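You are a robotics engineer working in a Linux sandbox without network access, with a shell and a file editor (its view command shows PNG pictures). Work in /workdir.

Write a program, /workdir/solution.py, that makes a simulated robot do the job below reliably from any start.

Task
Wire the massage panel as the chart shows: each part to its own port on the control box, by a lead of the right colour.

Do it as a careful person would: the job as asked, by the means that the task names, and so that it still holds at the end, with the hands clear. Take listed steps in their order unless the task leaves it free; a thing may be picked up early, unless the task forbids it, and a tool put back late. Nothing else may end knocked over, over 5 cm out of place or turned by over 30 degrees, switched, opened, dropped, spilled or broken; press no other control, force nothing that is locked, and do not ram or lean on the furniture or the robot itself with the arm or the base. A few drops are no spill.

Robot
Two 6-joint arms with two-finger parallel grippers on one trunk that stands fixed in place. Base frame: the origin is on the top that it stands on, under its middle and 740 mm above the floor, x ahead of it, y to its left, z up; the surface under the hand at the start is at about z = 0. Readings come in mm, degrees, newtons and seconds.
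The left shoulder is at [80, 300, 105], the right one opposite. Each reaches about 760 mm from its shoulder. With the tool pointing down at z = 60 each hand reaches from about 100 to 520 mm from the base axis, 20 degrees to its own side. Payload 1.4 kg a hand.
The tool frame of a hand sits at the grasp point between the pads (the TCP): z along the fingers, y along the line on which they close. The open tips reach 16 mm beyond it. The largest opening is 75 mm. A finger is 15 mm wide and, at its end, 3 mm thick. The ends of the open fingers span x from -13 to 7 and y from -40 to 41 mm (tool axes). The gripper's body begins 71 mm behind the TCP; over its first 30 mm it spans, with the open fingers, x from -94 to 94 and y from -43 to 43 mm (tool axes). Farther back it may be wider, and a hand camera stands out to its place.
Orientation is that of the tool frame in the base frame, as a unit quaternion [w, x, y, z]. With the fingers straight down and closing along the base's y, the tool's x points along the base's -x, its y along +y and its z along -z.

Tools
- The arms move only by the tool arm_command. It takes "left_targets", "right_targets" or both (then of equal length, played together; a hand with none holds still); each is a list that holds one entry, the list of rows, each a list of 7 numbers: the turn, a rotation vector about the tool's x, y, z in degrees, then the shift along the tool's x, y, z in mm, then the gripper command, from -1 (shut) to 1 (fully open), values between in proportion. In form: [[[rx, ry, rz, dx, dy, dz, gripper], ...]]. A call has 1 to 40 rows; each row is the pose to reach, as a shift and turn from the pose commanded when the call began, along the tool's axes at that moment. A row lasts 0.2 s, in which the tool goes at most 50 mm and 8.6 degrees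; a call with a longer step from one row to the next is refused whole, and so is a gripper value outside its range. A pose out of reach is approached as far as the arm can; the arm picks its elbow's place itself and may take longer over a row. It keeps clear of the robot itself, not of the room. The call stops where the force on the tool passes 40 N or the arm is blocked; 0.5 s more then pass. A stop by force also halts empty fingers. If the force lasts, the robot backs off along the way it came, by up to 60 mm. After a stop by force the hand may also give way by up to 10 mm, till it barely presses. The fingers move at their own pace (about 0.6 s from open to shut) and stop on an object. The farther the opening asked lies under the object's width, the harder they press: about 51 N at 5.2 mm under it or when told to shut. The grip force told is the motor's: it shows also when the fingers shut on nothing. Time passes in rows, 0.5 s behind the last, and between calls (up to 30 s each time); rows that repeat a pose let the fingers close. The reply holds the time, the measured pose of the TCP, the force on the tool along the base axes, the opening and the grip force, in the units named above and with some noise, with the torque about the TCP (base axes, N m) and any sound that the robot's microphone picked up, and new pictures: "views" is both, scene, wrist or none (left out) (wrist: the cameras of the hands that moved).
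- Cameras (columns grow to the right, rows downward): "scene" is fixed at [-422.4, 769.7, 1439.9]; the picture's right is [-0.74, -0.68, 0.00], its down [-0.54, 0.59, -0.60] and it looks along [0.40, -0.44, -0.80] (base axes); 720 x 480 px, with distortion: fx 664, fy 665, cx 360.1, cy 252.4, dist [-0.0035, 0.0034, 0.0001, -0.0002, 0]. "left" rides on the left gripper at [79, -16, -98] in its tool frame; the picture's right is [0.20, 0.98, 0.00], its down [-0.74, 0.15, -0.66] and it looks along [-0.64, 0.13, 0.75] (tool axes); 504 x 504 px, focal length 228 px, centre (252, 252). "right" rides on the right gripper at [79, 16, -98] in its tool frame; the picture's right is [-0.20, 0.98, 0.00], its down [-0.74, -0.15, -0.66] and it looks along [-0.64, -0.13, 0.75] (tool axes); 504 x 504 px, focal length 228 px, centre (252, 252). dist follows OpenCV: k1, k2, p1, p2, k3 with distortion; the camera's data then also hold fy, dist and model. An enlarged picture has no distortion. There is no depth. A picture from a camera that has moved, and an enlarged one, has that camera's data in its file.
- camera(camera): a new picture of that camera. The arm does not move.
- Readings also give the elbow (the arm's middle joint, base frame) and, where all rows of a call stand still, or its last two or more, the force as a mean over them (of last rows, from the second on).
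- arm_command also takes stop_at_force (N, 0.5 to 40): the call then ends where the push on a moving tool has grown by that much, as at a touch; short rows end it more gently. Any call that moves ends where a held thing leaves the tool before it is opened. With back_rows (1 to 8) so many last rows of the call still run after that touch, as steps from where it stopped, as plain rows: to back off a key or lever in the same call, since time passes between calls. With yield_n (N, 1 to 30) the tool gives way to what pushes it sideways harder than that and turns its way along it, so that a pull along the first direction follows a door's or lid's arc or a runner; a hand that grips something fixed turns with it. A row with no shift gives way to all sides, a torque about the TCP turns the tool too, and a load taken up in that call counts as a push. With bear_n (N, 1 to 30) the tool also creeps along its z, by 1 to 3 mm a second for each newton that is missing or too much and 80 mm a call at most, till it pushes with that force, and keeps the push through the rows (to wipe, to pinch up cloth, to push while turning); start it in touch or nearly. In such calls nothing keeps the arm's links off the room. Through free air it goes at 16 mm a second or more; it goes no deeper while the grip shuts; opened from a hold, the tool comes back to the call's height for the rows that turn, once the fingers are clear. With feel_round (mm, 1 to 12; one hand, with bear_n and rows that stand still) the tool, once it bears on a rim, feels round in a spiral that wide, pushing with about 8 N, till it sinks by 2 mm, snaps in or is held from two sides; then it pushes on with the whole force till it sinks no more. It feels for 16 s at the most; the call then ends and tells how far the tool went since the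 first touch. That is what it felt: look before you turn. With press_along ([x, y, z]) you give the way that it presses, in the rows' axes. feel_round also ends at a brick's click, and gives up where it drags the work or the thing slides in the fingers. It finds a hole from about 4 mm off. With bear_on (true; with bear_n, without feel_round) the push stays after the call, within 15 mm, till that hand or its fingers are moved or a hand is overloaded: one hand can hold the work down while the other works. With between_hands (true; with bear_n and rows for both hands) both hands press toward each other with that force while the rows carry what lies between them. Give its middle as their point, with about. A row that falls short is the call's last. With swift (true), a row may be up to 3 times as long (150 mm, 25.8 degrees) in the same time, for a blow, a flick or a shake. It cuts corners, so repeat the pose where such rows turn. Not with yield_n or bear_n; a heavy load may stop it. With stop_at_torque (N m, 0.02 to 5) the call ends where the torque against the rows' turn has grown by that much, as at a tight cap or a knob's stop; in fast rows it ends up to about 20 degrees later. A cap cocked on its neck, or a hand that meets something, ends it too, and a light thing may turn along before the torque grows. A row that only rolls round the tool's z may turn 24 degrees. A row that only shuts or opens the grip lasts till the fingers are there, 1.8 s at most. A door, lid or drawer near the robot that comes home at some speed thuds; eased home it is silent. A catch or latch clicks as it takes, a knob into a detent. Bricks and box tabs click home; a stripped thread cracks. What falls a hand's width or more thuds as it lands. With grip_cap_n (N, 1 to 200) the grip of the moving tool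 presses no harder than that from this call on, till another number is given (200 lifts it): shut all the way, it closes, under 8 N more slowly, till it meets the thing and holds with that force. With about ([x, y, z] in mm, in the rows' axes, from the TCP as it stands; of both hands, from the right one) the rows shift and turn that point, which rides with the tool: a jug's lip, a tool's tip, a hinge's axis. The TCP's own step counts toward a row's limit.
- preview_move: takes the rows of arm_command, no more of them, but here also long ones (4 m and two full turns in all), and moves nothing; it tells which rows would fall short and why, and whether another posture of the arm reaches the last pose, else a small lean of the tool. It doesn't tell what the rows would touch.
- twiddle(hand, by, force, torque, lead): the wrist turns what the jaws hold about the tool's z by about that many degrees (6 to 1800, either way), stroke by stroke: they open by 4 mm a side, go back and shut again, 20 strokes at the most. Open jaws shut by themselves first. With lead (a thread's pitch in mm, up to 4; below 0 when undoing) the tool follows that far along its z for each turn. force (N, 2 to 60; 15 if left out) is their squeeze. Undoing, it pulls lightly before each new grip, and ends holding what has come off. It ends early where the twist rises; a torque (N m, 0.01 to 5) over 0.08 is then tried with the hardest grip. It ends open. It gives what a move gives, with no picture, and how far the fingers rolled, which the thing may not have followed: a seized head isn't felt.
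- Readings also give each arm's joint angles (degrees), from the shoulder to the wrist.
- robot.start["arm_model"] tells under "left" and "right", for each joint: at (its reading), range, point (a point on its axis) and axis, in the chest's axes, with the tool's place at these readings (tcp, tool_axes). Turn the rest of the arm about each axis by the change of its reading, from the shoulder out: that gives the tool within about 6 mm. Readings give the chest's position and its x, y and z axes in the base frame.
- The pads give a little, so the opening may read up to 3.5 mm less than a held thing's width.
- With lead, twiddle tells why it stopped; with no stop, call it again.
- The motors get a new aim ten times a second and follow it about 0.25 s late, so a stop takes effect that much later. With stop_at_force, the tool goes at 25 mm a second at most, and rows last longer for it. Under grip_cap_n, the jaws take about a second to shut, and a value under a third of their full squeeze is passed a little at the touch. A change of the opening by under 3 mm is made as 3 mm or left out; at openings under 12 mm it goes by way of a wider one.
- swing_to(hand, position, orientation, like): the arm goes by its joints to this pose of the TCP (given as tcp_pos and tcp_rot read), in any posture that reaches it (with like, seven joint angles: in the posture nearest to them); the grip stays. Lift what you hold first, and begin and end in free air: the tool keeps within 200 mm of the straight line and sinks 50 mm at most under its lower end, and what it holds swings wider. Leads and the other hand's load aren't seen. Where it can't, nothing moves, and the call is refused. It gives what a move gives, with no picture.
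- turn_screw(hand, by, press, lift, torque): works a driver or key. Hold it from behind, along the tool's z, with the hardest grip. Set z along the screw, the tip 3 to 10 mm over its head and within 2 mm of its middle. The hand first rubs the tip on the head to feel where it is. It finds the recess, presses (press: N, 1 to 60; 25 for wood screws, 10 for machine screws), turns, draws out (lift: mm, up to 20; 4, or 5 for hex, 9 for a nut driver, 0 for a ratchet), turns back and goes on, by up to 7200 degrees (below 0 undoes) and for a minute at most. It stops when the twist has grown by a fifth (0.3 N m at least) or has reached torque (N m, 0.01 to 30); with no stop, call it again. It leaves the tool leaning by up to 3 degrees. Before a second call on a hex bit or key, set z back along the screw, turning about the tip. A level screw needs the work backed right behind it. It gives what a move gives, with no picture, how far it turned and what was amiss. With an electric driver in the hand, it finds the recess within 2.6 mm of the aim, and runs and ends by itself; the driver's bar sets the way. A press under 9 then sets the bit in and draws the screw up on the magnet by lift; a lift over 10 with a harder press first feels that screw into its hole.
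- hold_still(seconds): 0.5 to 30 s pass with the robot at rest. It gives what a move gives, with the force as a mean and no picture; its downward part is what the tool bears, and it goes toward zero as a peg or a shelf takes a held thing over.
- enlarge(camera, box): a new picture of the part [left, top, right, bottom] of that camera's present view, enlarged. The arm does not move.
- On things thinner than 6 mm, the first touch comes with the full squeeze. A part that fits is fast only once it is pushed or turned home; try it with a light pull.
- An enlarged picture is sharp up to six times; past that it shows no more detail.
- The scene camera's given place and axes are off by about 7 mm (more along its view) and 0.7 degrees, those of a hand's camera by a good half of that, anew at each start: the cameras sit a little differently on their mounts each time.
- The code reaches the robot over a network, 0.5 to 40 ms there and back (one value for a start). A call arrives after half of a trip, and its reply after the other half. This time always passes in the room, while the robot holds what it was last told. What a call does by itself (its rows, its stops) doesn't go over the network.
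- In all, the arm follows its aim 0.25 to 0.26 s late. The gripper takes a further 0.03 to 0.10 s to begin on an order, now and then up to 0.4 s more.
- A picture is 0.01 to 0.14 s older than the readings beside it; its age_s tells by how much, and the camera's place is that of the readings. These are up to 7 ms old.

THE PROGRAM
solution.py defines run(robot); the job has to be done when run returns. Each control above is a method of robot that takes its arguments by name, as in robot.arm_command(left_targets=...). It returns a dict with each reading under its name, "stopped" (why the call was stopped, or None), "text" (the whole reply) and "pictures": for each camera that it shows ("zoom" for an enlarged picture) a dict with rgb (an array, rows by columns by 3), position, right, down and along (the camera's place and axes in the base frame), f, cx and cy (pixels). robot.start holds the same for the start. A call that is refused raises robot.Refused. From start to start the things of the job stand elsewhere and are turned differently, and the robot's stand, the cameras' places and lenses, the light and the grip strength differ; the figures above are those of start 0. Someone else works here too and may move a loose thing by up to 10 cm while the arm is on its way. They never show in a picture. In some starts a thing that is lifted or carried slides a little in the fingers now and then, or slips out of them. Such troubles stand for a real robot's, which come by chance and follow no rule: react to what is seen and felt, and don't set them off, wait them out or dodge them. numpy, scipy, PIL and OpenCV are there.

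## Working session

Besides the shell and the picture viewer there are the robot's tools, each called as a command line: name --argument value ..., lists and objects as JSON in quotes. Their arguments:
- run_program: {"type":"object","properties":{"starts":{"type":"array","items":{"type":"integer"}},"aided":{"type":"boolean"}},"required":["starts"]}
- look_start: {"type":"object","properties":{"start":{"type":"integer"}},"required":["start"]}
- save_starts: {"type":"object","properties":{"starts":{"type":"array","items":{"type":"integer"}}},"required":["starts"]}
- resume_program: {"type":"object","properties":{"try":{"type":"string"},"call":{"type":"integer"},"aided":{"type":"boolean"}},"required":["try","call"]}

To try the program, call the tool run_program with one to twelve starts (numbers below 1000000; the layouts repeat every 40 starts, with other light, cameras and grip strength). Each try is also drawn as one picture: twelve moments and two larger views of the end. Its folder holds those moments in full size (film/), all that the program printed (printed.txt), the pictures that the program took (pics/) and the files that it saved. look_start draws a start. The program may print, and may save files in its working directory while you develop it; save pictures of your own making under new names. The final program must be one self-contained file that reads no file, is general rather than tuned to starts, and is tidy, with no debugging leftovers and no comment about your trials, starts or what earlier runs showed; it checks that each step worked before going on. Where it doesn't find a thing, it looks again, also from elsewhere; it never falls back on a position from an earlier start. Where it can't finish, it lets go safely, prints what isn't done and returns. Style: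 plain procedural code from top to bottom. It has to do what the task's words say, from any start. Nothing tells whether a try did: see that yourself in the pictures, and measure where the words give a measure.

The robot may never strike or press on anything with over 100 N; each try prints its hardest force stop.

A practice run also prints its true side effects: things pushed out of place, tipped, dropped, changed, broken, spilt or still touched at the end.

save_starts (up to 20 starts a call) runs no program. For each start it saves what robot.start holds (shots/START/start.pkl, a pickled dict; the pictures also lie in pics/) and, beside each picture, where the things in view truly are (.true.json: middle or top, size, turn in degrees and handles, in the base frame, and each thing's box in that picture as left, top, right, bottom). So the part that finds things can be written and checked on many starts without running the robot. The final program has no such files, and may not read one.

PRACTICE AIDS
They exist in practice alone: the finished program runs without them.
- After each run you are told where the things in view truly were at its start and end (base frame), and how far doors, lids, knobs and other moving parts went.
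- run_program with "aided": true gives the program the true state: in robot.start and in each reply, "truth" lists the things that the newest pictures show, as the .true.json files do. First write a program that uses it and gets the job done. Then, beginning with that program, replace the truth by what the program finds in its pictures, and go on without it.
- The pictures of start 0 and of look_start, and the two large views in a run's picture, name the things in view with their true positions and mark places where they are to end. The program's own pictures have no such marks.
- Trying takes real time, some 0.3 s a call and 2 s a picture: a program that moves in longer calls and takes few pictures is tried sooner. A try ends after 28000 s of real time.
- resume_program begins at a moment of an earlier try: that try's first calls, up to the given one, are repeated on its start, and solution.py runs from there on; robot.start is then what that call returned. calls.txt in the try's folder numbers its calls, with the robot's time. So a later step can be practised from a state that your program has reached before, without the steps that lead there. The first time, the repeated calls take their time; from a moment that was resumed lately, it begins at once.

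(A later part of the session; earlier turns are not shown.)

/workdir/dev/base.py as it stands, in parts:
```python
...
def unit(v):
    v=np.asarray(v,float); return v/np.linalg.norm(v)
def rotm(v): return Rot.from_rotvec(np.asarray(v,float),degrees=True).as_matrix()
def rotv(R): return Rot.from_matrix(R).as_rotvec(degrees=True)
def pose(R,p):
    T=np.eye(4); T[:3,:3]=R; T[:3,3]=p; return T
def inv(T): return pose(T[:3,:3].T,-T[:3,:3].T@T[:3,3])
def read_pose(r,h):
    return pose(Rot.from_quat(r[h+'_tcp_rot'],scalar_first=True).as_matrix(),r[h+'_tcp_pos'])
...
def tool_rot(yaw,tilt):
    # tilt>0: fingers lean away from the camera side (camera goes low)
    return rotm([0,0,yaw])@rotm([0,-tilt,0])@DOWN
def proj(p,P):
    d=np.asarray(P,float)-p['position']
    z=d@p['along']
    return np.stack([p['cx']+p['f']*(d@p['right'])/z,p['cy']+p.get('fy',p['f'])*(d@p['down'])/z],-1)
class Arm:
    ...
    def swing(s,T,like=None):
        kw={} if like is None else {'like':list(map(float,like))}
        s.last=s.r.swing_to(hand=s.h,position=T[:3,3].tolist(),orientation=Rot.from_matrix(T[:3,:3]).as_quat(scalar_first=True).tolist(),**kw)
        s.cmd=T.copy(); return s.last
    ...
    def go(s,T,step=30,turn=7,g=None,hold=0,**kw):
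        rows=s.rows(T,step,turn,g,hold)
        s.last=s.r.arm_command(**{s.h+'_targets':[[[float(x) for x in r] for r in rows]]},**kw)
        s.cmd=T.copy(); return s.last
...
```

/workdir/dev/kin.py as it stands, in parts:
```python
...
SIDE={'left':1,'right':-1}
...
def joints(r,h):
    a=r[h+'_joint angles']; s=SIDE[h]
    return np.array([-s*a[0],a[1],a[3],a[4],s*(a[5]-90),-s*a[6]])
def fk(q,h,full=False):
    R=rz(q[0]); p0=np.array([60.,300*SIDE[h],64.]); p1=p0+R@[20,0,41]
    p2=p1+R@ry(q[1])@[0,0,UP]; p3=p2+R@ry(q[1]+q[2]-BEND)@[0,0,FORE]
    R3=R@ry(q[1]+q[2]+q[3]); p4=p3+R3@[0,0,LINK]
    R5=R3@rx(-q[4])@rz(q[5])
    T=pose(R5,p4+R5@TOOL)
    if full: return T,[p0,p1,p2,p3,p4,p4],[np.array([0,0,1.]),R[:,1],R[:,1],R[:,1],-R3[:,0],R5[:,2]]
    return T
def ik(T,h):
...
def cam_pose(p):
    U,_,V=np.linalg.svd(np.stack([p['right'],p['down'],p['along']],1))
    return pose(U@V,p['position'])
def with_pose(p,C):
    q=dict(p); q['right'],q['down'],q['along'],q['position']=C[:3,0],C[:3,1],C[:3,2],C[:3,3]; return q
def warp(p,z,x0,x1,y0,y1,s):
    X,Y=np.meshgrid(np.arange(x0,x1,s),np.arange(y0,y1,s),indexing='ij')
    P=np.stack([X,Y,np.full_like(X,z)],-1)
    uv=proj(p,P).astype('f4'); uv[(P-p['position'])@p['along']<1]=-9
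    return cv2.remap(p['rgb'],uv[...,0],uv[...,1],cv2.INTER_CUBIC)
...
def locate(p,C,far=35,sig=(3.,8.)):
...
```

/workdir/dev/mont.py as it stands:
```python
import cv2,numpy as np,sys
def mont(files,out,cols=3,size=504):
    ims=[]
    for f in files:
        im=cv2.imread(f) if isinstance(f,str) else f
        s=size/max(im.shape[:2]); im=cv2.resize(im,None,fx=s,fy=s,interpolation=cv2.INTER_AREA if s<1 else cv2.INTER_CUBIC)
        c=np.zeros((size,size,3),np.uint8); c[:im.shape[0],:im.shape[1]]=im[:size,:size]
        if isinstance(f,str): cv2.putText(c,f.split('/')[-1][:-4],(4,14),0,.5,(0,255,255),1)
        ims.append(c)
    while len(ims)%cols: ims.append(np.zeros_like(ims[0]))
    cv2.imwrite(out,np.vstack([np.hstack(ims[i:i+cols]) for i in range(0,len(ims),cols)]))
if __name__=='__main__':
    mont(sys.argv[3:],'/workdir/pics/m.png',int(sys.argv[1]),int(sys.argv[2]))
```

run_program --starts '[0,1,4,8]'

```text
start 0: the program ran to its end; ended at 174 s after 232 calls; force stops 0; side effects: none; picture: runs/007_start0/film.png
truly, at the start (base frame, mm): grey lead middle [356.0, 253.0, 3.0]; grey plug middle [500.0, 253.0, 6.0], turned -90.0 degrees; grey lead middle [356.0, -187.0, 3.0]; grey plug middle [212.0, -187.0, 6.0], turned -90.0 degrees; grey plug middle [500.0, -187.0, 6.0], turned -90.0 degrees; grey lead middle [319.0, 356.0, 3.0]; grey plug middle [177.0, 330.0, 6.0], turned -80.0 degrees; grey plug middle [460.0, 381.0, 6.0], turned -80.0 degrees; grey lead middle [302.0, -302.0, 3.0]; grey plug middle [159.0, -296.0, 6.0], turned -92.0 degrees; grey plug middle [446.0, -308.0, 6.0], turned -92.0 degrees; red lead middle [356.0, 291.0, 3.0]; red plug middle [212.0, 291.0, 6.0], turned -90.0 degrees; red plug middle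 [500.0, 291.0, 6.0], turned -90.0 degrees; blue lead middle [382.0, -230.0, 3.0]; blue plug middle [236.0, -226.0, 6.0], turned -92.0 degrees
truly, at the end (base frame, mm): grey lead middle [356.0, 253.0, 3.0]; grey plug middle [212.0, 253.0, 6.0], turned -90.0 degrees; grey plug middle [500.0, 253.0, 6.0], turned -90.0 degrees; grey lead middle [356.0, -187.0, 3.0]; grey plug middle [212.0, -187.0, 6.0], turned -90.0 degrees; grey plug middle [500.0, -187.0, 6.0], turned -90.0 degrees; grey lead middle [319.0, 356.0, 3.0]; grey plug middle [177.0, 330.0, 6.0], turned -80.0 degrees; grey plug middle [460.0, 381.0, 6.0], turned -80.0 degrees; grey lead middle [302.0, -302.0, 3.0]; grey plug middle [159.0, -296.0, 6.0], turned -92.0 degrees; grey plug middle [446.0, -308.0, 6.0], turned -92.0 degrees; red lead middle [356.0, 291.0, 3.0]; red plug middle [212.0, 291.0, 6.0], turned -90.0 degrees; red plug middle [500.0, 291.0, 6.0], turned -90.0 degrees; blue lead middle [382.0, -230.0, 3.0]
it found no way there; nothing moved

start 1: the program ran to its end; ended at 173 s after 232 calls; force stops 0; side effects: none; picture: runs/007_start1/film.png
truly, at the start (base frame, mm): grey lead middle [356.0, 253.0, 3.0]; grey plug middle [212.0, 253.0, 6.0], turned -90.0 degrees; grey plug middle [500.0, 253.0, 6.0], turned -90.0 degrees; grey lead middle [356.0, -187.0, 3.0]; grey plug middle [500.0, -187.0, 6.0], turned -90.0 degrees; grey lead middle [439.0, 346.0, 3.0]; grey plug middle [295.0, 341.0, 6.0], turned -88.0 degrees; grey plug middle [582.0, 351.0, 6.0], turned -88.0 degrees; grey lead middle [358.0, -305.0, 3.0]; grey plug middle [223.0, -255.0, 6.0], turned -110.0 degrees; grey plug middle [493.0, -354.0, 6.0], turned -110.0 degrees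; red lead middle [338.0, 290.0, 3.0]; red plug middle [194.0, 292.0, 6.0], turned -91.0 degrees; red plug middle [482.0, 288.0, 6.0], turned -91.0 degrees; blue lead middle [356.0, -225.0, 3.0]; yellow lead middle [193.0, -17.0, 3.0]
truly, at the end (base frame, mm): grey lead middle [356.0, 253.0, 3.0]; grey plug middle [212.0, 253.0, 6.0], turned -90.0 degrees; grey plug middle [500.0, 253.0, 6.0], turned -90.0 degrees; grey lead middle [356.0, -187.0, 3.0]; grey plug middle [500.0, -187.0, 6.0], turned -90.0 degrees; grey lead middle [439.0, 346.0, 3.0]; grey plug middle [295.0, 341.0, 6.0], turned -88.0 degrees; grey plug middle [582.0, 351.0, 6.0], turned -88.0 degrees; grey lead middle [358.0, -305.0, 3.0]; grey plug middle [223.0, -255.0, 6.0], turned -110.0 degrees; grey plug middle [493.0, -354.0, 6.0], turned -110.0 degrees; red lead middle [338.0, 290.0, 3.0]; red plug middle [194.0, 292.0, 6.0], turned -91.0 degrees; red plug middle [482.0, 288.0, 6.0], turned -91.0 degrees; blue lead middle [356.0, -225.0, 3.0]; blue plug middle [210.0, -225.0, 6.0], turned -90.0 degrees
it found no way there; nothing moved

start 4: the program ran to its end; ended at 177 s after 232 calls; force stops 0; side effects: none; picture: runs/007_start4/film.png
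truly, at the start (base frame, mm): grey lead middle [356.0, 253.0, 3.0]; grey plug middle [212.0, 253.0, 6.0], turned -90.0 degrees; grey plug middle [500.0, 253.0, 6.0], turned -90.0 degrees; grey lead middle [356.0, -187.0, 3.0]; grey plug middle [500.0, -187.0, 6.0], turned -90.0 degrees; grey lead middle [436.0, 352.0, 3.0]; grey plug middle [292.0, 356.0, 6.0], turned -89.0 degrees; grey plug middle [579.0, 352.0, 6.0], turned -85.0 degrees; grey lead middle [337.0, -269.0, 3.0]; grey plug middle [193.0, -271.0, 6.0], turned -89.0 degrees; grey plug middle [481.0, -267.0, 6.0], turned -89.0 degrees; red lead middle [323.0, 325.0, 3.0]; red plug middle [183.0, 292.0, 6.0], turned -76.0 degrees; red plug middle [462.0, 361.0, 6.0], turned -73.0 degrees; blue lead middle [367.0, -228.0, 3.0]; blue plug middle [221.0, -234.0, 6.0], turned -88.0 degrees
truly, at the end (base frame, mm): grey lead middle [356.0, 253.0, 3.0]; grey plug middle [212.0, 253.0, 6.0], turned -90.0 degrees; grey plug middle [500.0, 253.0, 6.0], turned -90.0 degrees; grey lead middle [356.0, -187.0, 3.0]; grey plug middle [500.0, -187.0, 6.0], turned -90.0 degrees; grey lead middle [436.0, 352.0, 3.0]; grey plug middle [292.0, 356.0, 6.0], turned -89.0 degrees; grey plug middle [579.0, 352.0, 6.0], turned -85.0 degrees; grey lead middle [337.0, -269.0, 3.0]; grey plug middle [193.0, -271.0, 6.0], turned -89.0 degrees; grey plug middle [481.0, -267.0, 6.0], turned -89.0 degrees; red lead middle [323.0, 325.0, 3.0]; red plug middle [183.0, 292.0, 6.0], turned -76.0 degrees; red plug middle [462.0, 361.0, 6.0], turned -73.0 degrees; blue lead middle [367.0, -228.0, 3.0]; blue plug middle [221.0, -234.0, 6.0], turned -88.0 degrees
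it found no way there; nothing moved

start 8: the program ran to its end; ended at 177 s after 232 calls; force stops 0; side effects: none; picture: runs/007_start8/film.png
truly, at the start (base frame, mm): grey lead middle [356.0, 253.0, 3.0]; grey plug middle [212.0, 253.0, 6.0], turned -90.0 degrees; grey plug middle [500.0, 253.0, 6.0], turned -90.0 degrees; grey lead middle [356.0, -187.0, 3.0]; grey plug middle [500.0, -187.0, 6.0], turned -90.0 degrees; grey lead middle [449.0, 364.0, 3.0]; grey plug middle [305.0, 358.0, 6.0], turned -88.0 degrees; grey plug middle [592.0, 370.0, 6.0], turned -87.0 degrees; grey lead middle [316.0, -296.0, 3.0]; grey plug middle [174.0, -314.0, 6.0], turned -83.0 degrees; grey plug middle [459.0, -278.0, 6.0], turned -83.0 degrees; red lead middle [333.0, 329.0, 3.0]; red plug middle [194.0, 295.0, 6.0], turned -76.0 degrees; red plug middle [468.0, 377.0, 6.0], turned -66.0 degrees; blue lead middle [356.0, -225.0, 3.0]; blue plug middle [502.0, -225.0, 6.0], turned -90.0 degrees
truly, at the end (base frame, mm): grey lead middle [356.0, 253.0, 3.0]; grey plug middle [212.0, 253.0, 6.0], turned -90.0 degrees; grey plug middle [500.0, 253.0, 6.0], turned -90.0 degrees; grey lead middle [356.0, -187.0, 3.0]; grey plug middle [500.0, -187.0, 6.0], turned -90.0 degrees; grey lead middle [449.0, 364.0, 3.0]; grey plug middle [305.0, 358.0, 6.0], turned -88.0 degrees; grey plug middle [592.0, 370.0, 6.0], turned -87.0 degrees; grey lead middle [316.0, -296.0, 3.0]; grey plug middle [174.0, -314.0, 6.0], turned -83.0 degrees; grey plug middle [459.0, -278.0, 6.0], turned -83.0 degrees; red lead middle [333.0, 329.0, 3.0]; red plug middle [194.0, 295.0, 6.0], turned -76.0 degrees; red plug middle [468.0, 377.0, 6.0], turned -66.0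 degrees; blue lead middle [356.0, -225.0, 3.0]; blue plug middle [210.0, -225.0, 6.0], turned -90.0 degrees
it found no way there; nothing moved
```

```bash
cd /workdir/dev; cat > cal1.py <<'E'
exec(open('base.py').read()); exec(open('kin.py').read())
out=[]
for s in (0,1,4,8):
    for tag,h,p,r,cmd,_ in pickle.load(open(f'../runs/007_start{s}/log.pkl','rb')):
        if tag!='cal': continue
        C,n,e=locate(p,np.array([383.5,33.5,0]))
        if C is None or n<6 or e>1: print('bad',s,h,n,e); continue
        out.append((s,h,cam_pose(p),C,n,r,cmd))
pickle.dump(out,open('cal1.pkl','wb')); print(len(out))
E
time python3 cal1.py
cat > cal2.py <<'E'
exec(open('base.py').read()); exec(open('kin.py').read())
D=pickle.load(open('cal1.pkl','rb'))
for h in SIDE:
  for s in (0,1,4,8):
    X=np.array([inv(read_pose(d[5],h))@d[2] for d in D if d[1]==h and d[0]==s])
    print(h,s,X[:,:3,3].mean(0),X[:,:3,3].std(0),np.round(Rot.from_matrix(X[:,:3,:3]).mean().as_rotvec(degrees=True),3))
E
python3 cal2.py
```

```text
bad 0 left 5 1.607423899264793
bad 0 right 0 0
bad 0 right 0 0
bad 0 right 5 0.0504371352773558
bad 0 right 0 0
bad 0 right 0 0
bad 0 right 0 0
bad 0 right 0 0
bad 0 right 0 0
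bad 0 right 0 0
bad 0 right 0 0
bad 0 right 0 0
bad 0 right 0 0
bad 0 right 0 0
bad 0 right 0 0
bad 0 right 4 0.12735535403583131
bad 0 right 4 0.06354917409470523
bad 1 right 0 0
bad 1 right 0 0
bad 1 right 4 0.08876764915445008
bad 1 right 0 0
bad 1 right 5 2.023400674537175
bad 4 left 0 0
bad 4 left 4 0.887299696796681
bad 4 left 0 0
bad 4 left 11 2.2086840600725863
bad 4 left 5 0.131200110373449
bad 4 right 3 0.03355272529547692
bad 4 right 0 0
bad 4 right 0 0
bad 4 right 0 0
bad 8 right 5 0.22107408933614062
176
left 0 [ 78.57 -15.98 -97.82] [0.31 0.3  0.16] [-34.38 -28.    74.65]
left 1 [ 78.48 -16.3  -97.61] [0.17 0.36 0.2 ] [-34.33 -27.95  74.64]
left 4 [ 78.78 -16.36 -97.94] [0.2  0.22 0.17] [-34.33 -28.01  74.73]
left 8 [ 78.51 -16.21 -97.66] [0.2  0.28 0.26] [-34.32 -27.93  74.79]
right 0 [ 78.67  16.18 -96.44] [0.67 0.07 0.08] [-29.53 -36.31  96.77]
right 1 [ 79.13  16.32 -96.54] [0.59 0.24 0.21] [-29.47 -36.18  96.81]
right 4 [ 78.91  16.22 -96.82] [0.33 0.19 0.19] [-29.49 -36.28  96.83]
right 8 [ 79.15  16.33 -96.9 ] [0.47 0.2  0.19] [-29.52 -36.3   96.87]
real	0m18.227s
user	0m16.220s
sys	0m2.284s
```

```bash
cd /workdir/dev; cat > cal2.py <<'E'
exec(open('base.py').read()); exec(open('kin.py').read())
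D=pickle.load(open('cal1.pkl','rb'))
X={}
for h in SIDE:
    A=np.array([inv(read_pose(d[5],h))@d[2] for d in D if d[1]==h])
    X[h]=pose(Rot.from_matrix(A[:,:3,:3]).mean().as_matrix(),np.median(A[:,:3,3],0))
    print(h,X[h][:3,3].round(2).tolist(),rotv(X[h][:3,:3]).round(3).tolist())
def grav(q,h):
    T,P,A=fk(q,h,True)
    cs=[(P[1]+P[2])/2,(P[2]+P[3])/2,(P[3]+P[4])/2,P[4]+T[:3,2]*70]
    ms=[1.4,1.0,.4,1.0]; first=[1,2,3,5]
    return np.array([sum(m*9.81e-3*np.cross(c-P[j],[0,0,-1])@A[j] for c,m,f in zip(cs,ms,first) if f>=j) for j in range(6)])
import sys
for h in SIDE:
  for s in (0,1,4,8):
    d=[x for x in D if x[1]==h and x[0]==s]
    Q=[ik(x[2]@inv(X[h]),h) for x in d]; G=np.array([grav(q,h) for q in Q])
    def res(x,mode):
        r=[]
        dX=X[h]@pose(rotm(x[6:9]),x[9:12])
        for q,g,y in zip(Q,G,d):
            dq=x[:6]+(x[15:21]*g+x[21:27]*np.tanh(g/.1) if mode else 0)
            C=fk(q+dq,h)@dX; C[:2,3]+=x[12:14]
            E=inv(y[3])@C; tip=np.array([0,0,125,1.])
            r.append(np.r_[(E@tip-tip)[:3],rotv(E[:3,:3])*2])
        return np.array(r)
    for mode in (0,1):
        f=lambda x: np.r_[res(x,mode).ravel(),x[:6]/2,x[6:9]/.4,x[9:12]/3,x[12:15]/5,x[15:]/1]
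        x=least_squares(f,np.zeros(27),loss='soft_l1').x
        print(h,s,len(d),'rms',res(x,mode).std(0),'off',x[:6],'cam',x[6:12],'pan',x[12:14]); 
        if mode: print('      comp',x[15:21],'lash',x[21:27])
E
python3 cal2.py
```

```text
left [78.55, -16.16, -97.73] [-34.34, -27.972, 74.704]
right [79.15, 16.26, -96.73] [-29.496, -36.265, 96.83]
left 0 25 rms [0.37 0.66 0.64 0.27 0.2  0.32] off [-0.59  0.25 -0.01 -1.07  2.38  1.27] cam [-0.26  0.45  0.64 -0.44  3.36 -7.28] pan [-3.55 -1.82]
left 0 25 rms [0.3  0.6  0.64 0.23 0.16 0.3 ] off [-0.64 -0.18 -0.59 -0.98  2.37  1.24] cam [-0.3   0.46  0.63 -0.39  2.91 -6.77] pan [-2.87 -1.97]
      comp [-0.    0.05  0.16  0.05  0.48 -0.  ] lash [-0.   -0.04 -0.14  0.03 -0.05  0.  ]
left 1 26 rms [0.57 0.86 0.52 0.39 0.26 0.33] off [-0.02  0.19  0.39  1.04  0.46 -0.7 ] cam [-0.34  0.45  0.1   3.59  4.25  1.63] pan [6.62 1.7 ]
left 1 26 rms [0.39 0.88 0.51 0.34 0.22 0.28] off [-0.02 -0.    0.43  0.73  0.49 -0.7 ] cam [-0.29  0.46  0.1   3.64  4.62  1.3 ] pan [6.89 1.35]
      comp [-0.    0.02  0.01 -0.24 -0.03 -0.  ] lash [-0.   -0.    0.11  0.31 -0.07  0.  ]
left 4 21 rms [0.54 0.42 0.36 0.22 0.26 0.22] off [-0.12  0.15 -0.34 -2.86  0.88  4.17] cam [0.12 0.18 0.25 0.47 0.77 2.45] pan [-10.64  -3.02]
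left 4 21 rms [0.5  0.42 0.35 0.17 0.2  0.25] off [-0.15 -0.14 -0.28 -2.77  0.87  4.15] cam [0.04 0.18 0.24 0.49 0.34 2.88] pan [-10.05  -3.21]
      comp [-0.    0.03  0.01  0.22 -0.08  0.  ] lash [-0.   -0.04 -0.07 -0.07  0.16  0.  ]
left 8 26 rms [0.41 0.64 0.38 0.29 0.34 0.23] off [-0.6   0.34 -0.29 -2.71  1.56  2.04] cam [-0.24  0.35  0.33  1.06  0.36  0.65] pan [-11.35  -1.18]
left 8 26 rms [0.36 0.61 0.39 0.28 0.29 0.19] off [-0.62 -0.09  0.01 -2.74  1.55  2.02] cam [-0.29  0.36  0.34  0.99  0.2   0.71] pan [-10.55  -1.57]
      comp [-0.    0.04 -0.02  0.1  -0.18  0.  ] lash [ 0.   -0.02  0.    0.01  0.12  0.  ]
right 0 10 rms [0.44 0.46 0.7  0.3  0.4  0.37] off [ 0.42  0.33  0.32  3.25 -2.19 -1.99] cam [ 0.06  0.13 -0.1   4.66 -0.07  0.28] pan [16.73  3.08]
right 0 10 rms [0.36 0.35 0.6  0.27 0.24 0.21] off [ 0.39  0.39 -0.96  2.97 -2.25 -2.  ] cam [ 0.07  0.12 -0.1   4.44  0.62  0.17] pan [16.09  3.63]
      comp [ 0.   -0.02  0.32 -0.11 -0.06 -0.  ] lash [-0.    0.1  -0.22  0.26 -0.03  0.  ]
right 1 21 rms [0.52 1.03 0.7  0.35 0.34 0.4 ] off [ 0.13  0.46 -0.36 -3.52  0.59 -1.45] cam [ 0.23  0.01 -0.01 -0.88  1.07  0.01] pan [-14.17  -1.38]
right 1 21 rms [0.47 1.05 0.61 0.35 0.27 0.39] off [ 0.12  0.38 -1.24 -3.55  0.58 -1.44] cam [ 0.24  0.01 -0.01 -0.88  1.14  0.17] pan [-14.32  -1.36]
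      comp [-0.   -0.    0.23 -0.25 -0.07 -0.  ] lash [ 0.    0.09 -0.27  0.14  0.03  0.  ]
right 4 22 rms [0.48 0.84 0.48 0.31 0.29 0.33] off [ 0.88  0.27  0.05  0.   -2.99 -1.32] cam [-0.55  0.12 -0.07  3.09 -2.6   0.67] pan [1.49 3.67]
right 4 22 rms [0.42 0.83 0.43 0.3  0.26 0.29] off [ 0.89 -0.16 -0.15 -0.41 -3.06 -1.3 ] cam [-0.4   0.14 -0.05  2.93 -2.34  0.31] pan [1.8  4.14]
      comp [ 0.    0.04  0.09 -0.18 -0.04 -0.  ] lash [-0.   -0.04 -0.04  0.31 -0.1   0.  ]
right 8 25 rms [0.57 0.4  0.32 0.26 0.19 0.21] off [ 0.17  0.2  -0.26 -1.19 -0.33 -3.94] cam [ 0.32  0.06 -0.21  7.29  0.45 -2.83] pan [-3.98  2.02]
right 8 25 rms [0.54 0.35 0.32 0.23 0.17 0.17] off [ 0.2  -0.13 -0.83 -1.08 -0.31 -3.91] cam [ 0.29  0.05 -0.22  7.26 -0.05 -2.18] pan [-3.64  2.06]
      comp [-0.    0.04  0.15  0.08  0.51 -0.  ] lash [ 0.   -0.03 -0.19 -0.01 -0.02  0.  ]
```

```bash
cd /workdir/dev; cat > t2.py <<'E'
exec(open('base.py').read()); exec(open('kin.py').read())
from mont import mont
ims=[]
L=pickle.load(open('../runs/007_start0/log.pkl','rb'))
for tag,h,p,r,cmd,_ in L:
    if tag=='fing' and h=='left' or tag=='look': ims.append((255*(p['rgb'][:,:,::-1]/255.)**.6).astype('u1')); print(r['left_finger_gap'])
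mont(ims[:5]+[ims[1]],'../pics/m.png',3,504)
E
python3 t2.py
```

```text
75.0
37.9
10.9
0.0
0.0
```

View /workdir/pics/m.png

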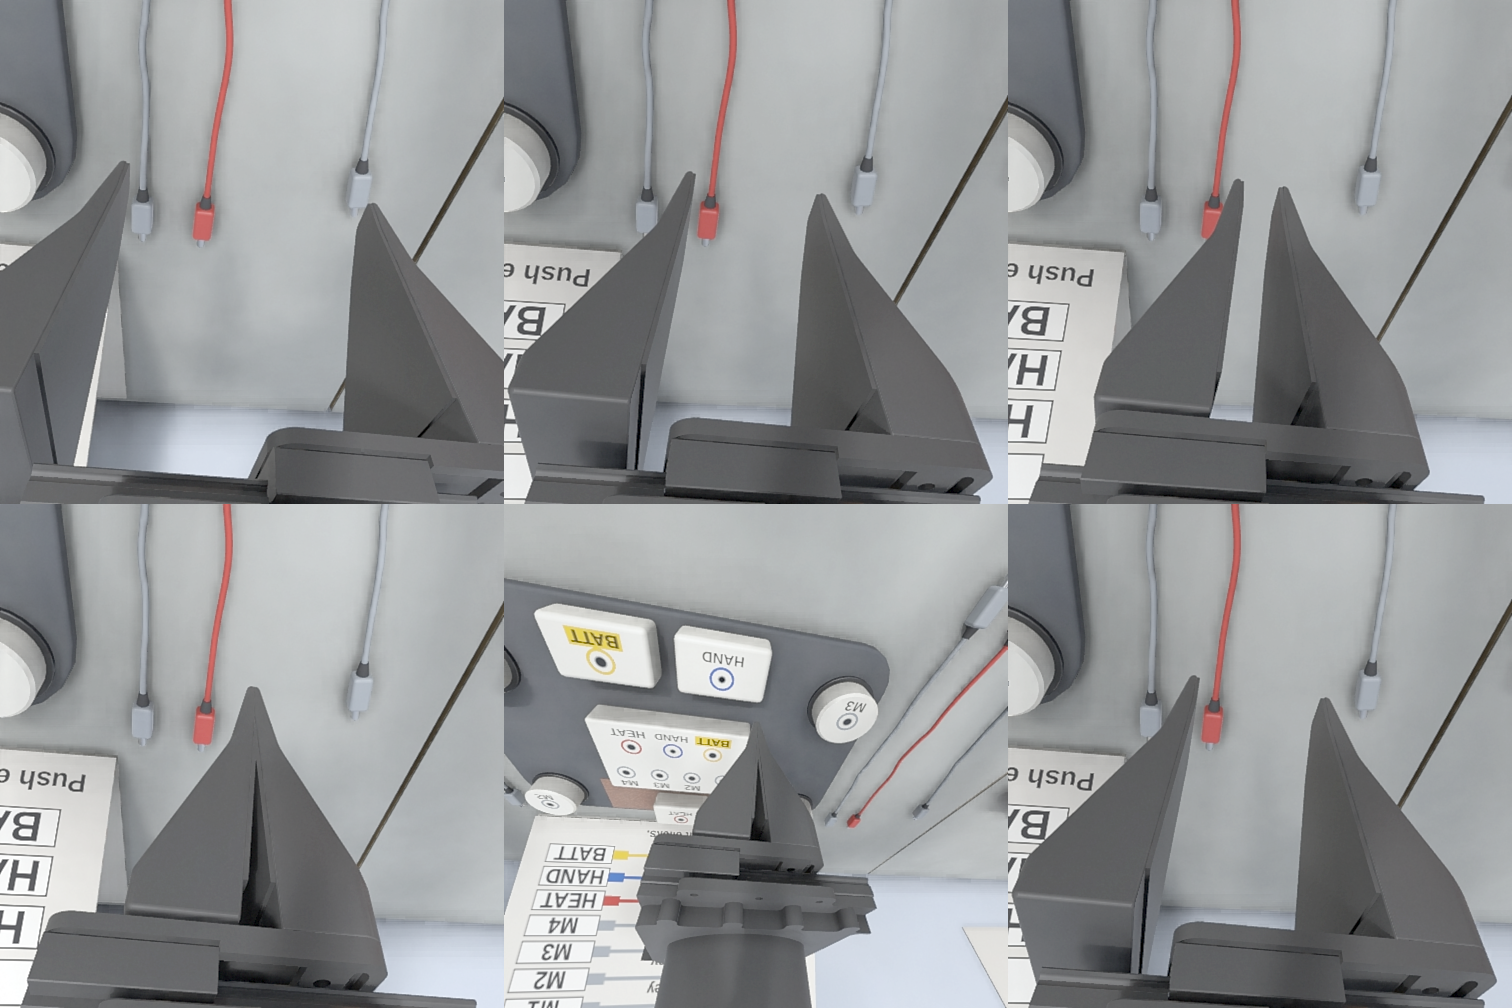

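```bash
cd /workdir/dev; cat > t3.py <<'E'
exec(open('base.py').read()); exec(open('kin.py').read())
C=np.array([383.5,33.5,0]); ps=[]
for tag,h,p,r,cmd,_ in pickle.load(open('../runs/007_start8/log.pkl','rb')):
    if tag!='cal': continue
    T,n,e=locate(p,C)
    if T is None or n<8 or e>.6: continue
    q=with_pose(p,T); q['position']=q['position']-C
    m=np.ones((504,504),'u1'); m[290:]=0; cv2.fillPoly(m,[np.array([[252,205],[170,320],[335,320]])],0)
    q['m']=m; ps.append(q)
pickle.dump(ps,open('ps8.pkl','wb'))
def stack(z,box,s):
    A=[]
    for p in ps:
        im=warp(p,z,*box,s).astype('f4'); m=warp(dict(p,rgb=p['m']),z,*box,s)
        im[m==0]=np.nan; A.append(im)
    return np.array(A)
import warnings; warnings.simplefilter('ignore')
for z in (0,3,4,5,6,7,8,10):
    A=stack(z,(-60,30,165,200),.5)[...,1]; m=np.nanmedian(A,0); pr=np.nanmean(m,0); g=np.abs(np.diff(pr)); print(z,165+.5*g.argmax()+.25,g.max())
ims=[np.nan_to_num(np.nanmedian(stack(z,(-230,190,-250,250),.6),0)).astype('u1')[::-1,::-1,::-1].copy() for z in (36.,6.)]
for im in ims:
    for k in range(-240,241,20): x=int((250-k)/.6); cv2.line(im,(x,0),(x,6),(0,0,255)); cv2.putText(im,str(k),(x-12,16),0,.3,(0,0,255))
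    for k in range(-220,181,20): y=int((190-k)/.6); cv2.line(im,(0,y),(6,y),(0,0,255)); cv2.putText(im,str(k),(8,y+3),0,.3,(0,0,255))
cv2.imwrite('../pics/m.png',np.hstack(ims))
E
python3 t3.py
```

```text
0 184.25 4.4694443
3 192.75 4.4416656
4 191.25 4.247223
5 189.25 5.0777817
6 187.75 5.0611115
7 186.25 5.0611115
8 182.25 5.5499954
10 181.75 7.2750015
```

View /workdir/pics/m.png

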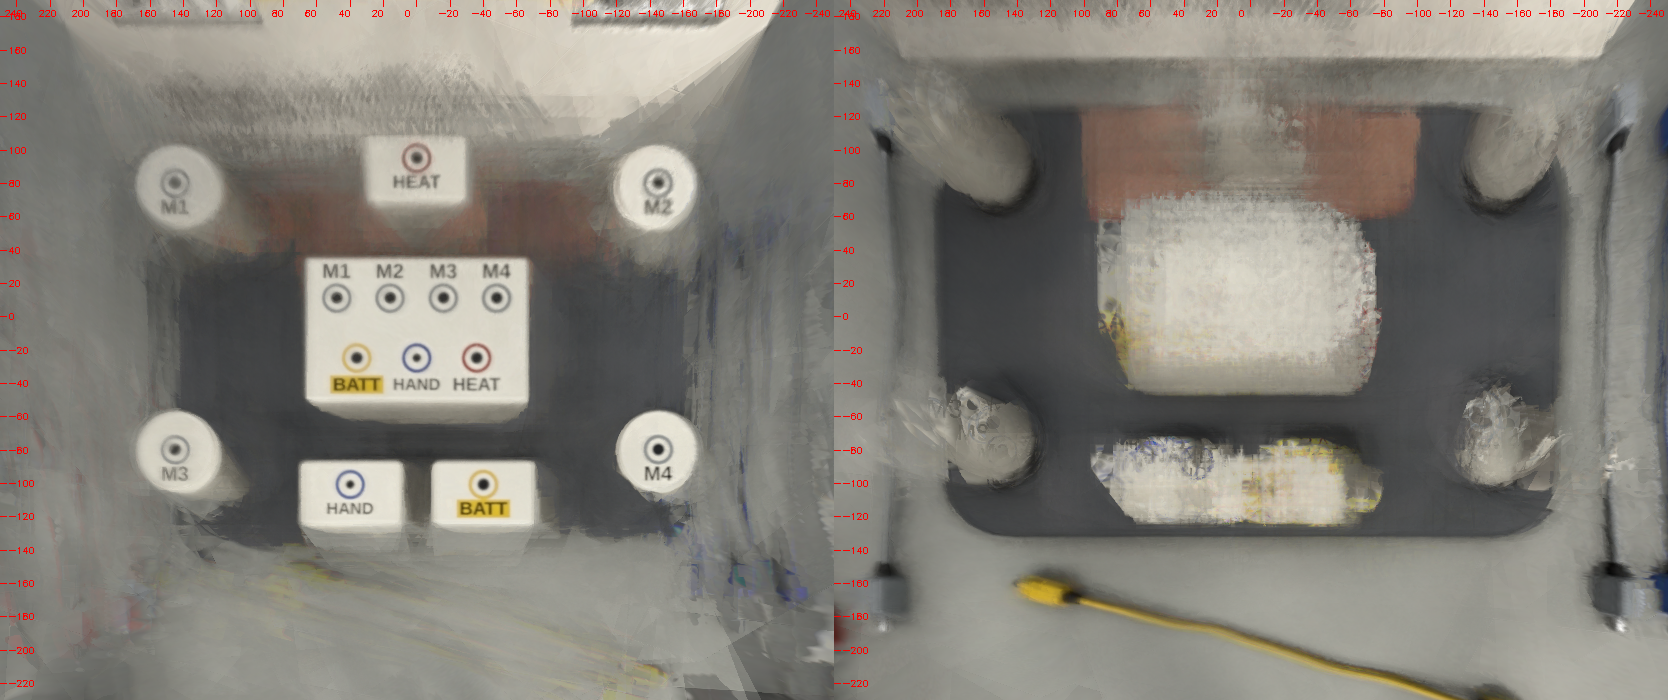

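```bash
cd /workdir/dev; cat > hand.py <<'E'
MOUNT={'left':pose(rotm([-34.34,-27.972,74.704]),[78.55,-16.16,-97.73]),'right':pose(rotm([-29.496,-36.265,96.83]),[79.15,16.26,-96.73])}
PRI=np.array([.7,.4,.6,3,3,3, 12,8,6, .4,.4,.4, 4,4,4])
C0=np.array([384.,33,0])
class Hand(Arm):
    def __init__(s,robot,h):
        super().__init__(robot,h); s.th=np.zeros(15); s.obs=[]; s.tips=[]; s.log=[]
    def true(s,T,th=None):
        th=s.th if th is None else th
        F=fk(ik(T,s.h)+th[:6],s.h); F[:3,3]+=th[6:9]; return F
    def read_for(s,T):
        F=T.copy(); F[:3,3]-=s.th[6:9]; return fk(ik(F,s.h)-s.th[:6],s.h)
    def mount(s,th=None):
        th=s.th if th is None else th
        M=MOUNT[s.h]; return pose(rotm(th[9:12])@M[:3,:3],M[:3,3]+th[12:15])
    def now(s): return s.true(fk(joints(s.last,s.h),s.h))
    def snap(s,box=None,tag=''):
        r=s.r.camera(camera=s.h) if box is None else s.r.enlarge(camera=s.h,box=[int(b) for b in box])
        p=list(r['pictures'].values())[0]; p['read']=cam_pose(p)@inv(MOUNT[s.h])
        s.log.append((tag,p,s.th.copy(),r.get('truth'),s.last[s.h+'_finger_gap'])); s.truth=r.get('truth')
        return with_pose(p,s.true(p['read'])@s.mount())
    def fit(s):
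        def f(th):
            r=[th/PRI]; M=s.mount(th)
            for T,C,n in s.obs:
                E=inv(C)@s.true(T,th)@M; r.append((E@[0,0,150,1])[:3]/.6-np.array([0,0,250])); r.append(rotv(E[:3,:3])/(.2 if n>6 else .8))
            for P,ray in s.tips:
                d=(inv(M)@np.r_[P,1])[:3]; r.append((d[:2]/d[2]-ray)*130/.15)
            return np.concatenate(r)
        o=least_squares(f,s.th,loss='soft_l1'); s.th=o.x; return np.abs(o.fun[15:]).max()
    def see_panel(s,box=None,tag='panel',far=35):
        p=s.snap(box,tag); C,n,e=locate(p,C0,far)
        if C is None or n<5 or e>1.2: print('no panel',n,e); return p,None
        s.obs.append((p['read'],C,n)); s.fit()
        return with_pose(p,C),C@inv(s.mount())
    def see_tips(s):
        gap=s.last[s.h+'_finger_gap']; p=s.snap([168,150,336,318],'tips'); q=with_pose(p,s.mount())
        g=cv2.GaussianBlur(p['rgb'].max(2).astype('f4'),(0,0),1)
        for sg in (-1,1):
            P=np.array([7,sg*(gap/2+1.2),16]); u,v=proj(q,P); d=unit(proj(q,P)-proj(q,P-[0,0,10]))
            b=(proj(q,P+[0,sg*5,-45])).astype(int).clip(0,503); dark=g[b[1],b[0]]; light=np.median(g[int(v)-70:int(v)-40,max(0,int(u)-40):int(u)+40])
            m=cv2.morphologyEx((g<(dark+light)/2).astype('u1'),cv2.MORPH_OPEN,np.ones((3,3)))
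            n,lab=cv2.connectedComponents(m); ys,xs=np.nonzero(lab==lab[b[1],b[0]])
            Q=np.c_[xs,ys].astype(float); Q=Q[np.linalg.norm(Q-[u,v],axis=1)<70]
            t=Q@d; e=Q[t>t.max()-4].mean(0); e+=d*(t.max()-e@d)
            s.tips.append((P,(e-[p['cx'],p['cy']])/p['f']))
    def move(s,T,fix=0,**kw):
        Tr=s.read_for(T); s.go(Tr,**kw)
        for i in range(fix):
            M=read_pose(s.last,s.h); e=Tr[:3,3]-M[:3,3]
            if np.linalg.norm(e)<.4: break
            N=s.cmd.copy(); N[:3,3]+=e; s.go(N)
    def rep(s,tag):
        r=s.last; h=s.h; T=s.now()
        snd=[l for l in r['text'].split('\n') if ':' not in l or not l.split(':')[0].startswith(('left','right','chest','t'))]
        print(tag,'p',T[:3,3].round(1),'dp',(read_pose(r,h)[:3,3]-s.cmd[:3,3]).round(1),'F',r[h+'_wrist_force'],'gap',r[h+'_finger_gap'],r[h+'_finger_force'],r['stopped'] or '',snd or '')
    def plug(s,near):
        c=[t for t in s.truth or [] if 'plug' in t['name']]
        if not c: return None
        t=min(c,key=lambda t:np.linalg.norm(np.array(t['centre'])-near)); return {k:t.get(k) for k in ('name','centre','yaw','tilt','foot_top_z')}
def calibrate(A):
    sg=SIDE[A.h]
    A.swing(pose(tool_rot(0,0),(190,sg*130,150)))
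    A.go(A.cmd,g=1); A.see_tips(); A.go(A.cmd,g=-.6); A.see_tips(); A.fit()
    for pos,yaw,tilt in (((330,33+sg*20,150),0,15),((370,33+sg*90,130),-sg*80,10),((340,33+sg*30,110),sg*25,20),((300,33+sg*100,120),-sg*45,35)):
        A.swing(pose(tool_rot(yaw,tilt),pos)); A.see_panel()
    print(A.h,A.th,A.fit())
def scene_zoom(robot,P,h=40):
    u,v=proj(robot.start['pictures']['scene'],P); return robot.enlarge(camera='scene',box=[int(u-h*1.5),int(v-h),int(u+h*1.5),int(v+h)])
E
cat > e4.py <<'E'
def run(robot):
    A=Hand(robot,'left'); calibrate(A)
    # near plug of the inner left lead: pin toward -x
    rear=np.array([225.,253,6])
    R=tool_rot(0,-15)
    grip=rear+[-7,0,0]
    def at(R,P,lift=0): return pose(R,P-R@[0,0,10]+[0,0,lift])
    A.swing(A.read_for(at(R,grip,60))); A.go(A.cmd,g=-.3); A.snap([126,100,378,352],'pre'); print(A.plug(rear))
    A.move(at(R,grip,15),fix=1); A.rep('above'); A.snap([168,150,336,318],'above')
    A.move(at(R,grip,2),fix=2); A.rep('down'); A.snap([168,150,336,318],'down')
    A.go(A.cmd,g=-1,grip_cap_n=10,hold=4); A.rep('shut'); A.snap([168,150,336,318],'shut'); print(A.plug(rear))
    A.move(at(R,grip,60)); A.rep('lift'); A.snap([168,150,336,318],'lift'); print(A.plug(rear+[0,0,60]))
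    scene_zoom(robot,rear+[40,0,40],60)
    # wall: left edge of the panel, facing +y ; pin toward -y
    R=tool_rot(90,25); y=C0[1]+183
    A.move(at(R,np.array([330,y+45,60]))); A.rep('turned')
    A.move(at(R,np.array([330,y+30,22])),fix=1); A.rep('low'); A.snap([168,150,336,318],'low'); print(A.plug([330,y+30,22]))
    scene_zoom(robot,[330,y+30,22])
    for dy,z in ((18,22),(12,27),(7,29),(2,29)):
        A.move(at(R,np.array([330,y+dy,z])),step=3); A.rep('push'); A.snap([168,150,336,318],'push'); print(A.plug([330,y+10,22]))
    scene_zoom(robot,[330,y+10,22])
    pickle.dump((A.log,A.th,A.obs,A.tips),open('log.pkl','wb'))
E
cat base.py kin.py hand.py e4.py > ../solution.py
```

```text
(no output)
```

run_program --starts '[14]' --aided true

```text
start 14: the program ran to its end; ended at 28 s after 42 calls; force stops 0; side effects: lead motor a a is still touched; picture: runs/008_start14/film.png
truly, at the start (base frame, mm): grey lead middle [356.0, 253.0, 3.0]; grey plug middle [212.0, 253.0, 6.0], turned -90.0 degrees; grey plug middle [500.0, 253.0, 6.0], turned -90.0 degrees; grey lead middle [356.0, -187.0, 3.0]; grey plug middle [212.0, -187.0, 6.0], turned -90.0 degrees; grey plug middle [500.0, -187.0, 6.0], turned -90.0 degrees; grey lead middle [378.0, 373.0, 3.0]; grey plug middle [235.0, 387.0, 6.0], turned -95.0 degrees; grey plug middle [521.0, 359.0, 6.0], turned -95.0 degrees; grey lead middle [322.0, -277.0, 3.0]; grey plug middle [180.0, -254.0, 6.0], turned -99.0 degrees; grey plug middle [464.0, -301.0, 6.0], turned -99.0 degrees; red lead middle [356.0, 291.0, 3.0]; red plug middle [212.0, 291.0, 6.0], turned -90.0 degrees; red plug middle [500.0, 291.0, 6.0], turned -90.0 degrees; blue lead middle [356.0, -225.0, 3.0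]
truly, at the end (base frame, mm): grey lead middle [402.0, 294.0, 33.0]; grey plug middle [330.0, 221.0, 27.0], turned 0.0 degrees; grey plug middle [511.0, 253.0, 7.0], turned -138.0 degrees; grey lead middle [356.0, -187.0, 3.0]; grey plug middle [212.0, -187.0, 6.0], turned -90.0 degrees; grey plug middle [500.0, -187.0, 6.0], turned -90.0 degrees; grey lead middle [378.0, 373.0, 3.0]; grey plug middle [235.0, 387.0, 6.0], turned -95.0 degrees; grey plug middle [521.0, 359.0, 6.0], turned -95.0 degrees; grey lead middle [322.0, -277.0, 3.0]; grey plug middle [180.0, -254.0, 6.0], turned -99.0 degrees; grey plug middle [464.0, -301.0, 6.0], turned -99.0 degrees; red lead middle [356.0, 291.0, 3.0]; red plug middle [212.0, 291.0, 6.0], turned -90.0 degrees; red plug middle [500.0, 291.0, 6.0], turned -90.0 degrees; blue lead middle [356.0, -225.0, 3.0]
left [  0.33   0.2   -0.14  -1.3    0.43  -1.64  -5.26  -0.95 -10.87   0.09   0.13   0.26  -4.35   0.3   -4.81] 67.82138430975633
{'name': 'grey plug', 'centre': [212.0, 253.0, 6.0], 'yaw': -90.0, 'tilt': 90, 'foot_top_z': [0.0, 12.0]}
above p [220.8 252.8  30.1] dp [-0.6  0.9  0.8] F [-1.7, 0.7, -0.2] gap 26.3 0.1  
down p [221.2 252.8  17.1] dp [-0.7  1.  -0.1] F [-0.9, 1.2, -0.1] gap 26.3 0.1  
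shut p [221.1 252.6  17.1] dp [-0.4  0.3 -0.1] F [-0.7, 0.1, 0.5] gap 11.5 7.4  
{'name': 'grey plug', 'centre': [212.0, 252.0, 6.0], 'yaw': -90.0, 'tilt': 90, 'foot_top_z': [0.0, 12.0]}
lift p [220.3 253.8  74.2] dp [-0.5  0.6 -1.5] F [-0.3, -0.1, -0.7] gap 11.5 7.0  
{'name': 'grey plug', 'centre': [211.0, 253.0, 63.0], 'yaw': -90.0, 'tilt': 90, 'foot_top_z': [57.0, 69.0]}
turned p [329.7 256.5  68.8] dp [-0.2 -0.2 -0.2] F [-0.5, 0.9, -0.5] gap 11.5 6.8  
low p [329.7 241.8  31.1] dp [-0.8  0.3  0.7] F [-0.2, 1.3, 0.0] gap 11.5 6.9  
{'name': 'grey plug', 'centre': [329.0, 248.0, 21.0], 'yaw': 0.0, 'tilt': 52, 'foot_top_z': [3.0, 38.0]}
push p [330.  230.   30.9] dp [-0.2  0.5 -0.1] F [-1.0, -0.3, -0.5] gap 11.5 7.3  
{'name': 'grey plug', 'centre': [330.0, 236.0, 20.0], 'yaw': 0.0, 'tilt': 52, 'foot_top_z': [2.0, 38.0]}
push p [330.3 224.6  35.9] dp [ 0.1  0.4 -0.1] F [-0.4, 0.4, 0.6] gap 11.5 6.9  
{'name': 'grey plug', 'centre': [330.0, 231.0, 25.0], 'yaw': 0.0, 'tilt': 51, 'foot_top_z': [7.0, 43.0]}
push p [330.8 219.2  38.1] dp [0.6 0.8 0.1] F [-0.7, 0.1, 0.3] gap 11.5 6.7  
{'name': 'grey plug', 'centre': [330.0, 226.0, 27.0], 'yaw': 0.0, 'tilt': 51, 'foot_top_z': [10.0, 45.0]}
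push p [330.4 215.   38.3] dp [0.3 1.1 0.2] F [-0.3, 0.3, -1.1] gap 11.5 7.1  
{'name': 'grey plug', 'centre': [330.0, 221.0, 27.0], 'yaw': 0.0, 'tilt': 51, 'foot_top_z': [10.0, 45.0]}
```

```bash
cd /workdir; cat > dev/show.py <<'E'
import sys,glob,cv2,numpy as np
sys.path.insert(0,'/workdir/dev')
from mont import mont
run=sys.argv[1]; cols=int(sys.argv[2]); size=int(sys.argv[3])
fs=sorted(f for f in glob.glob(f'/workdir/runs/{run}/pics/*.png') if '/000_' not in f)
sel=eval('fs'+sys.argv[4]) if len(sys.argv)>4 and sys.argv[4].startswith('[') else [f for f in fs if len(sys.argv)<5 or str(int(f.split('/')[-1].split('_')[0])) in sys.argv[4:]]
ims=[]
for f in sel:
    im=(255*(cv2.imread(f)/255.)**.75).astype('u1'); cv2.putText(im,f.split('/')[-1][:-4],(4,22),0,.8,(0,255,255),2); ims.append(im)
mont(ims,'/workdir/pics/m.png',cols,size)
E
python3 dev/show.py 008_start14 5 340
```

```text
(no output)
```

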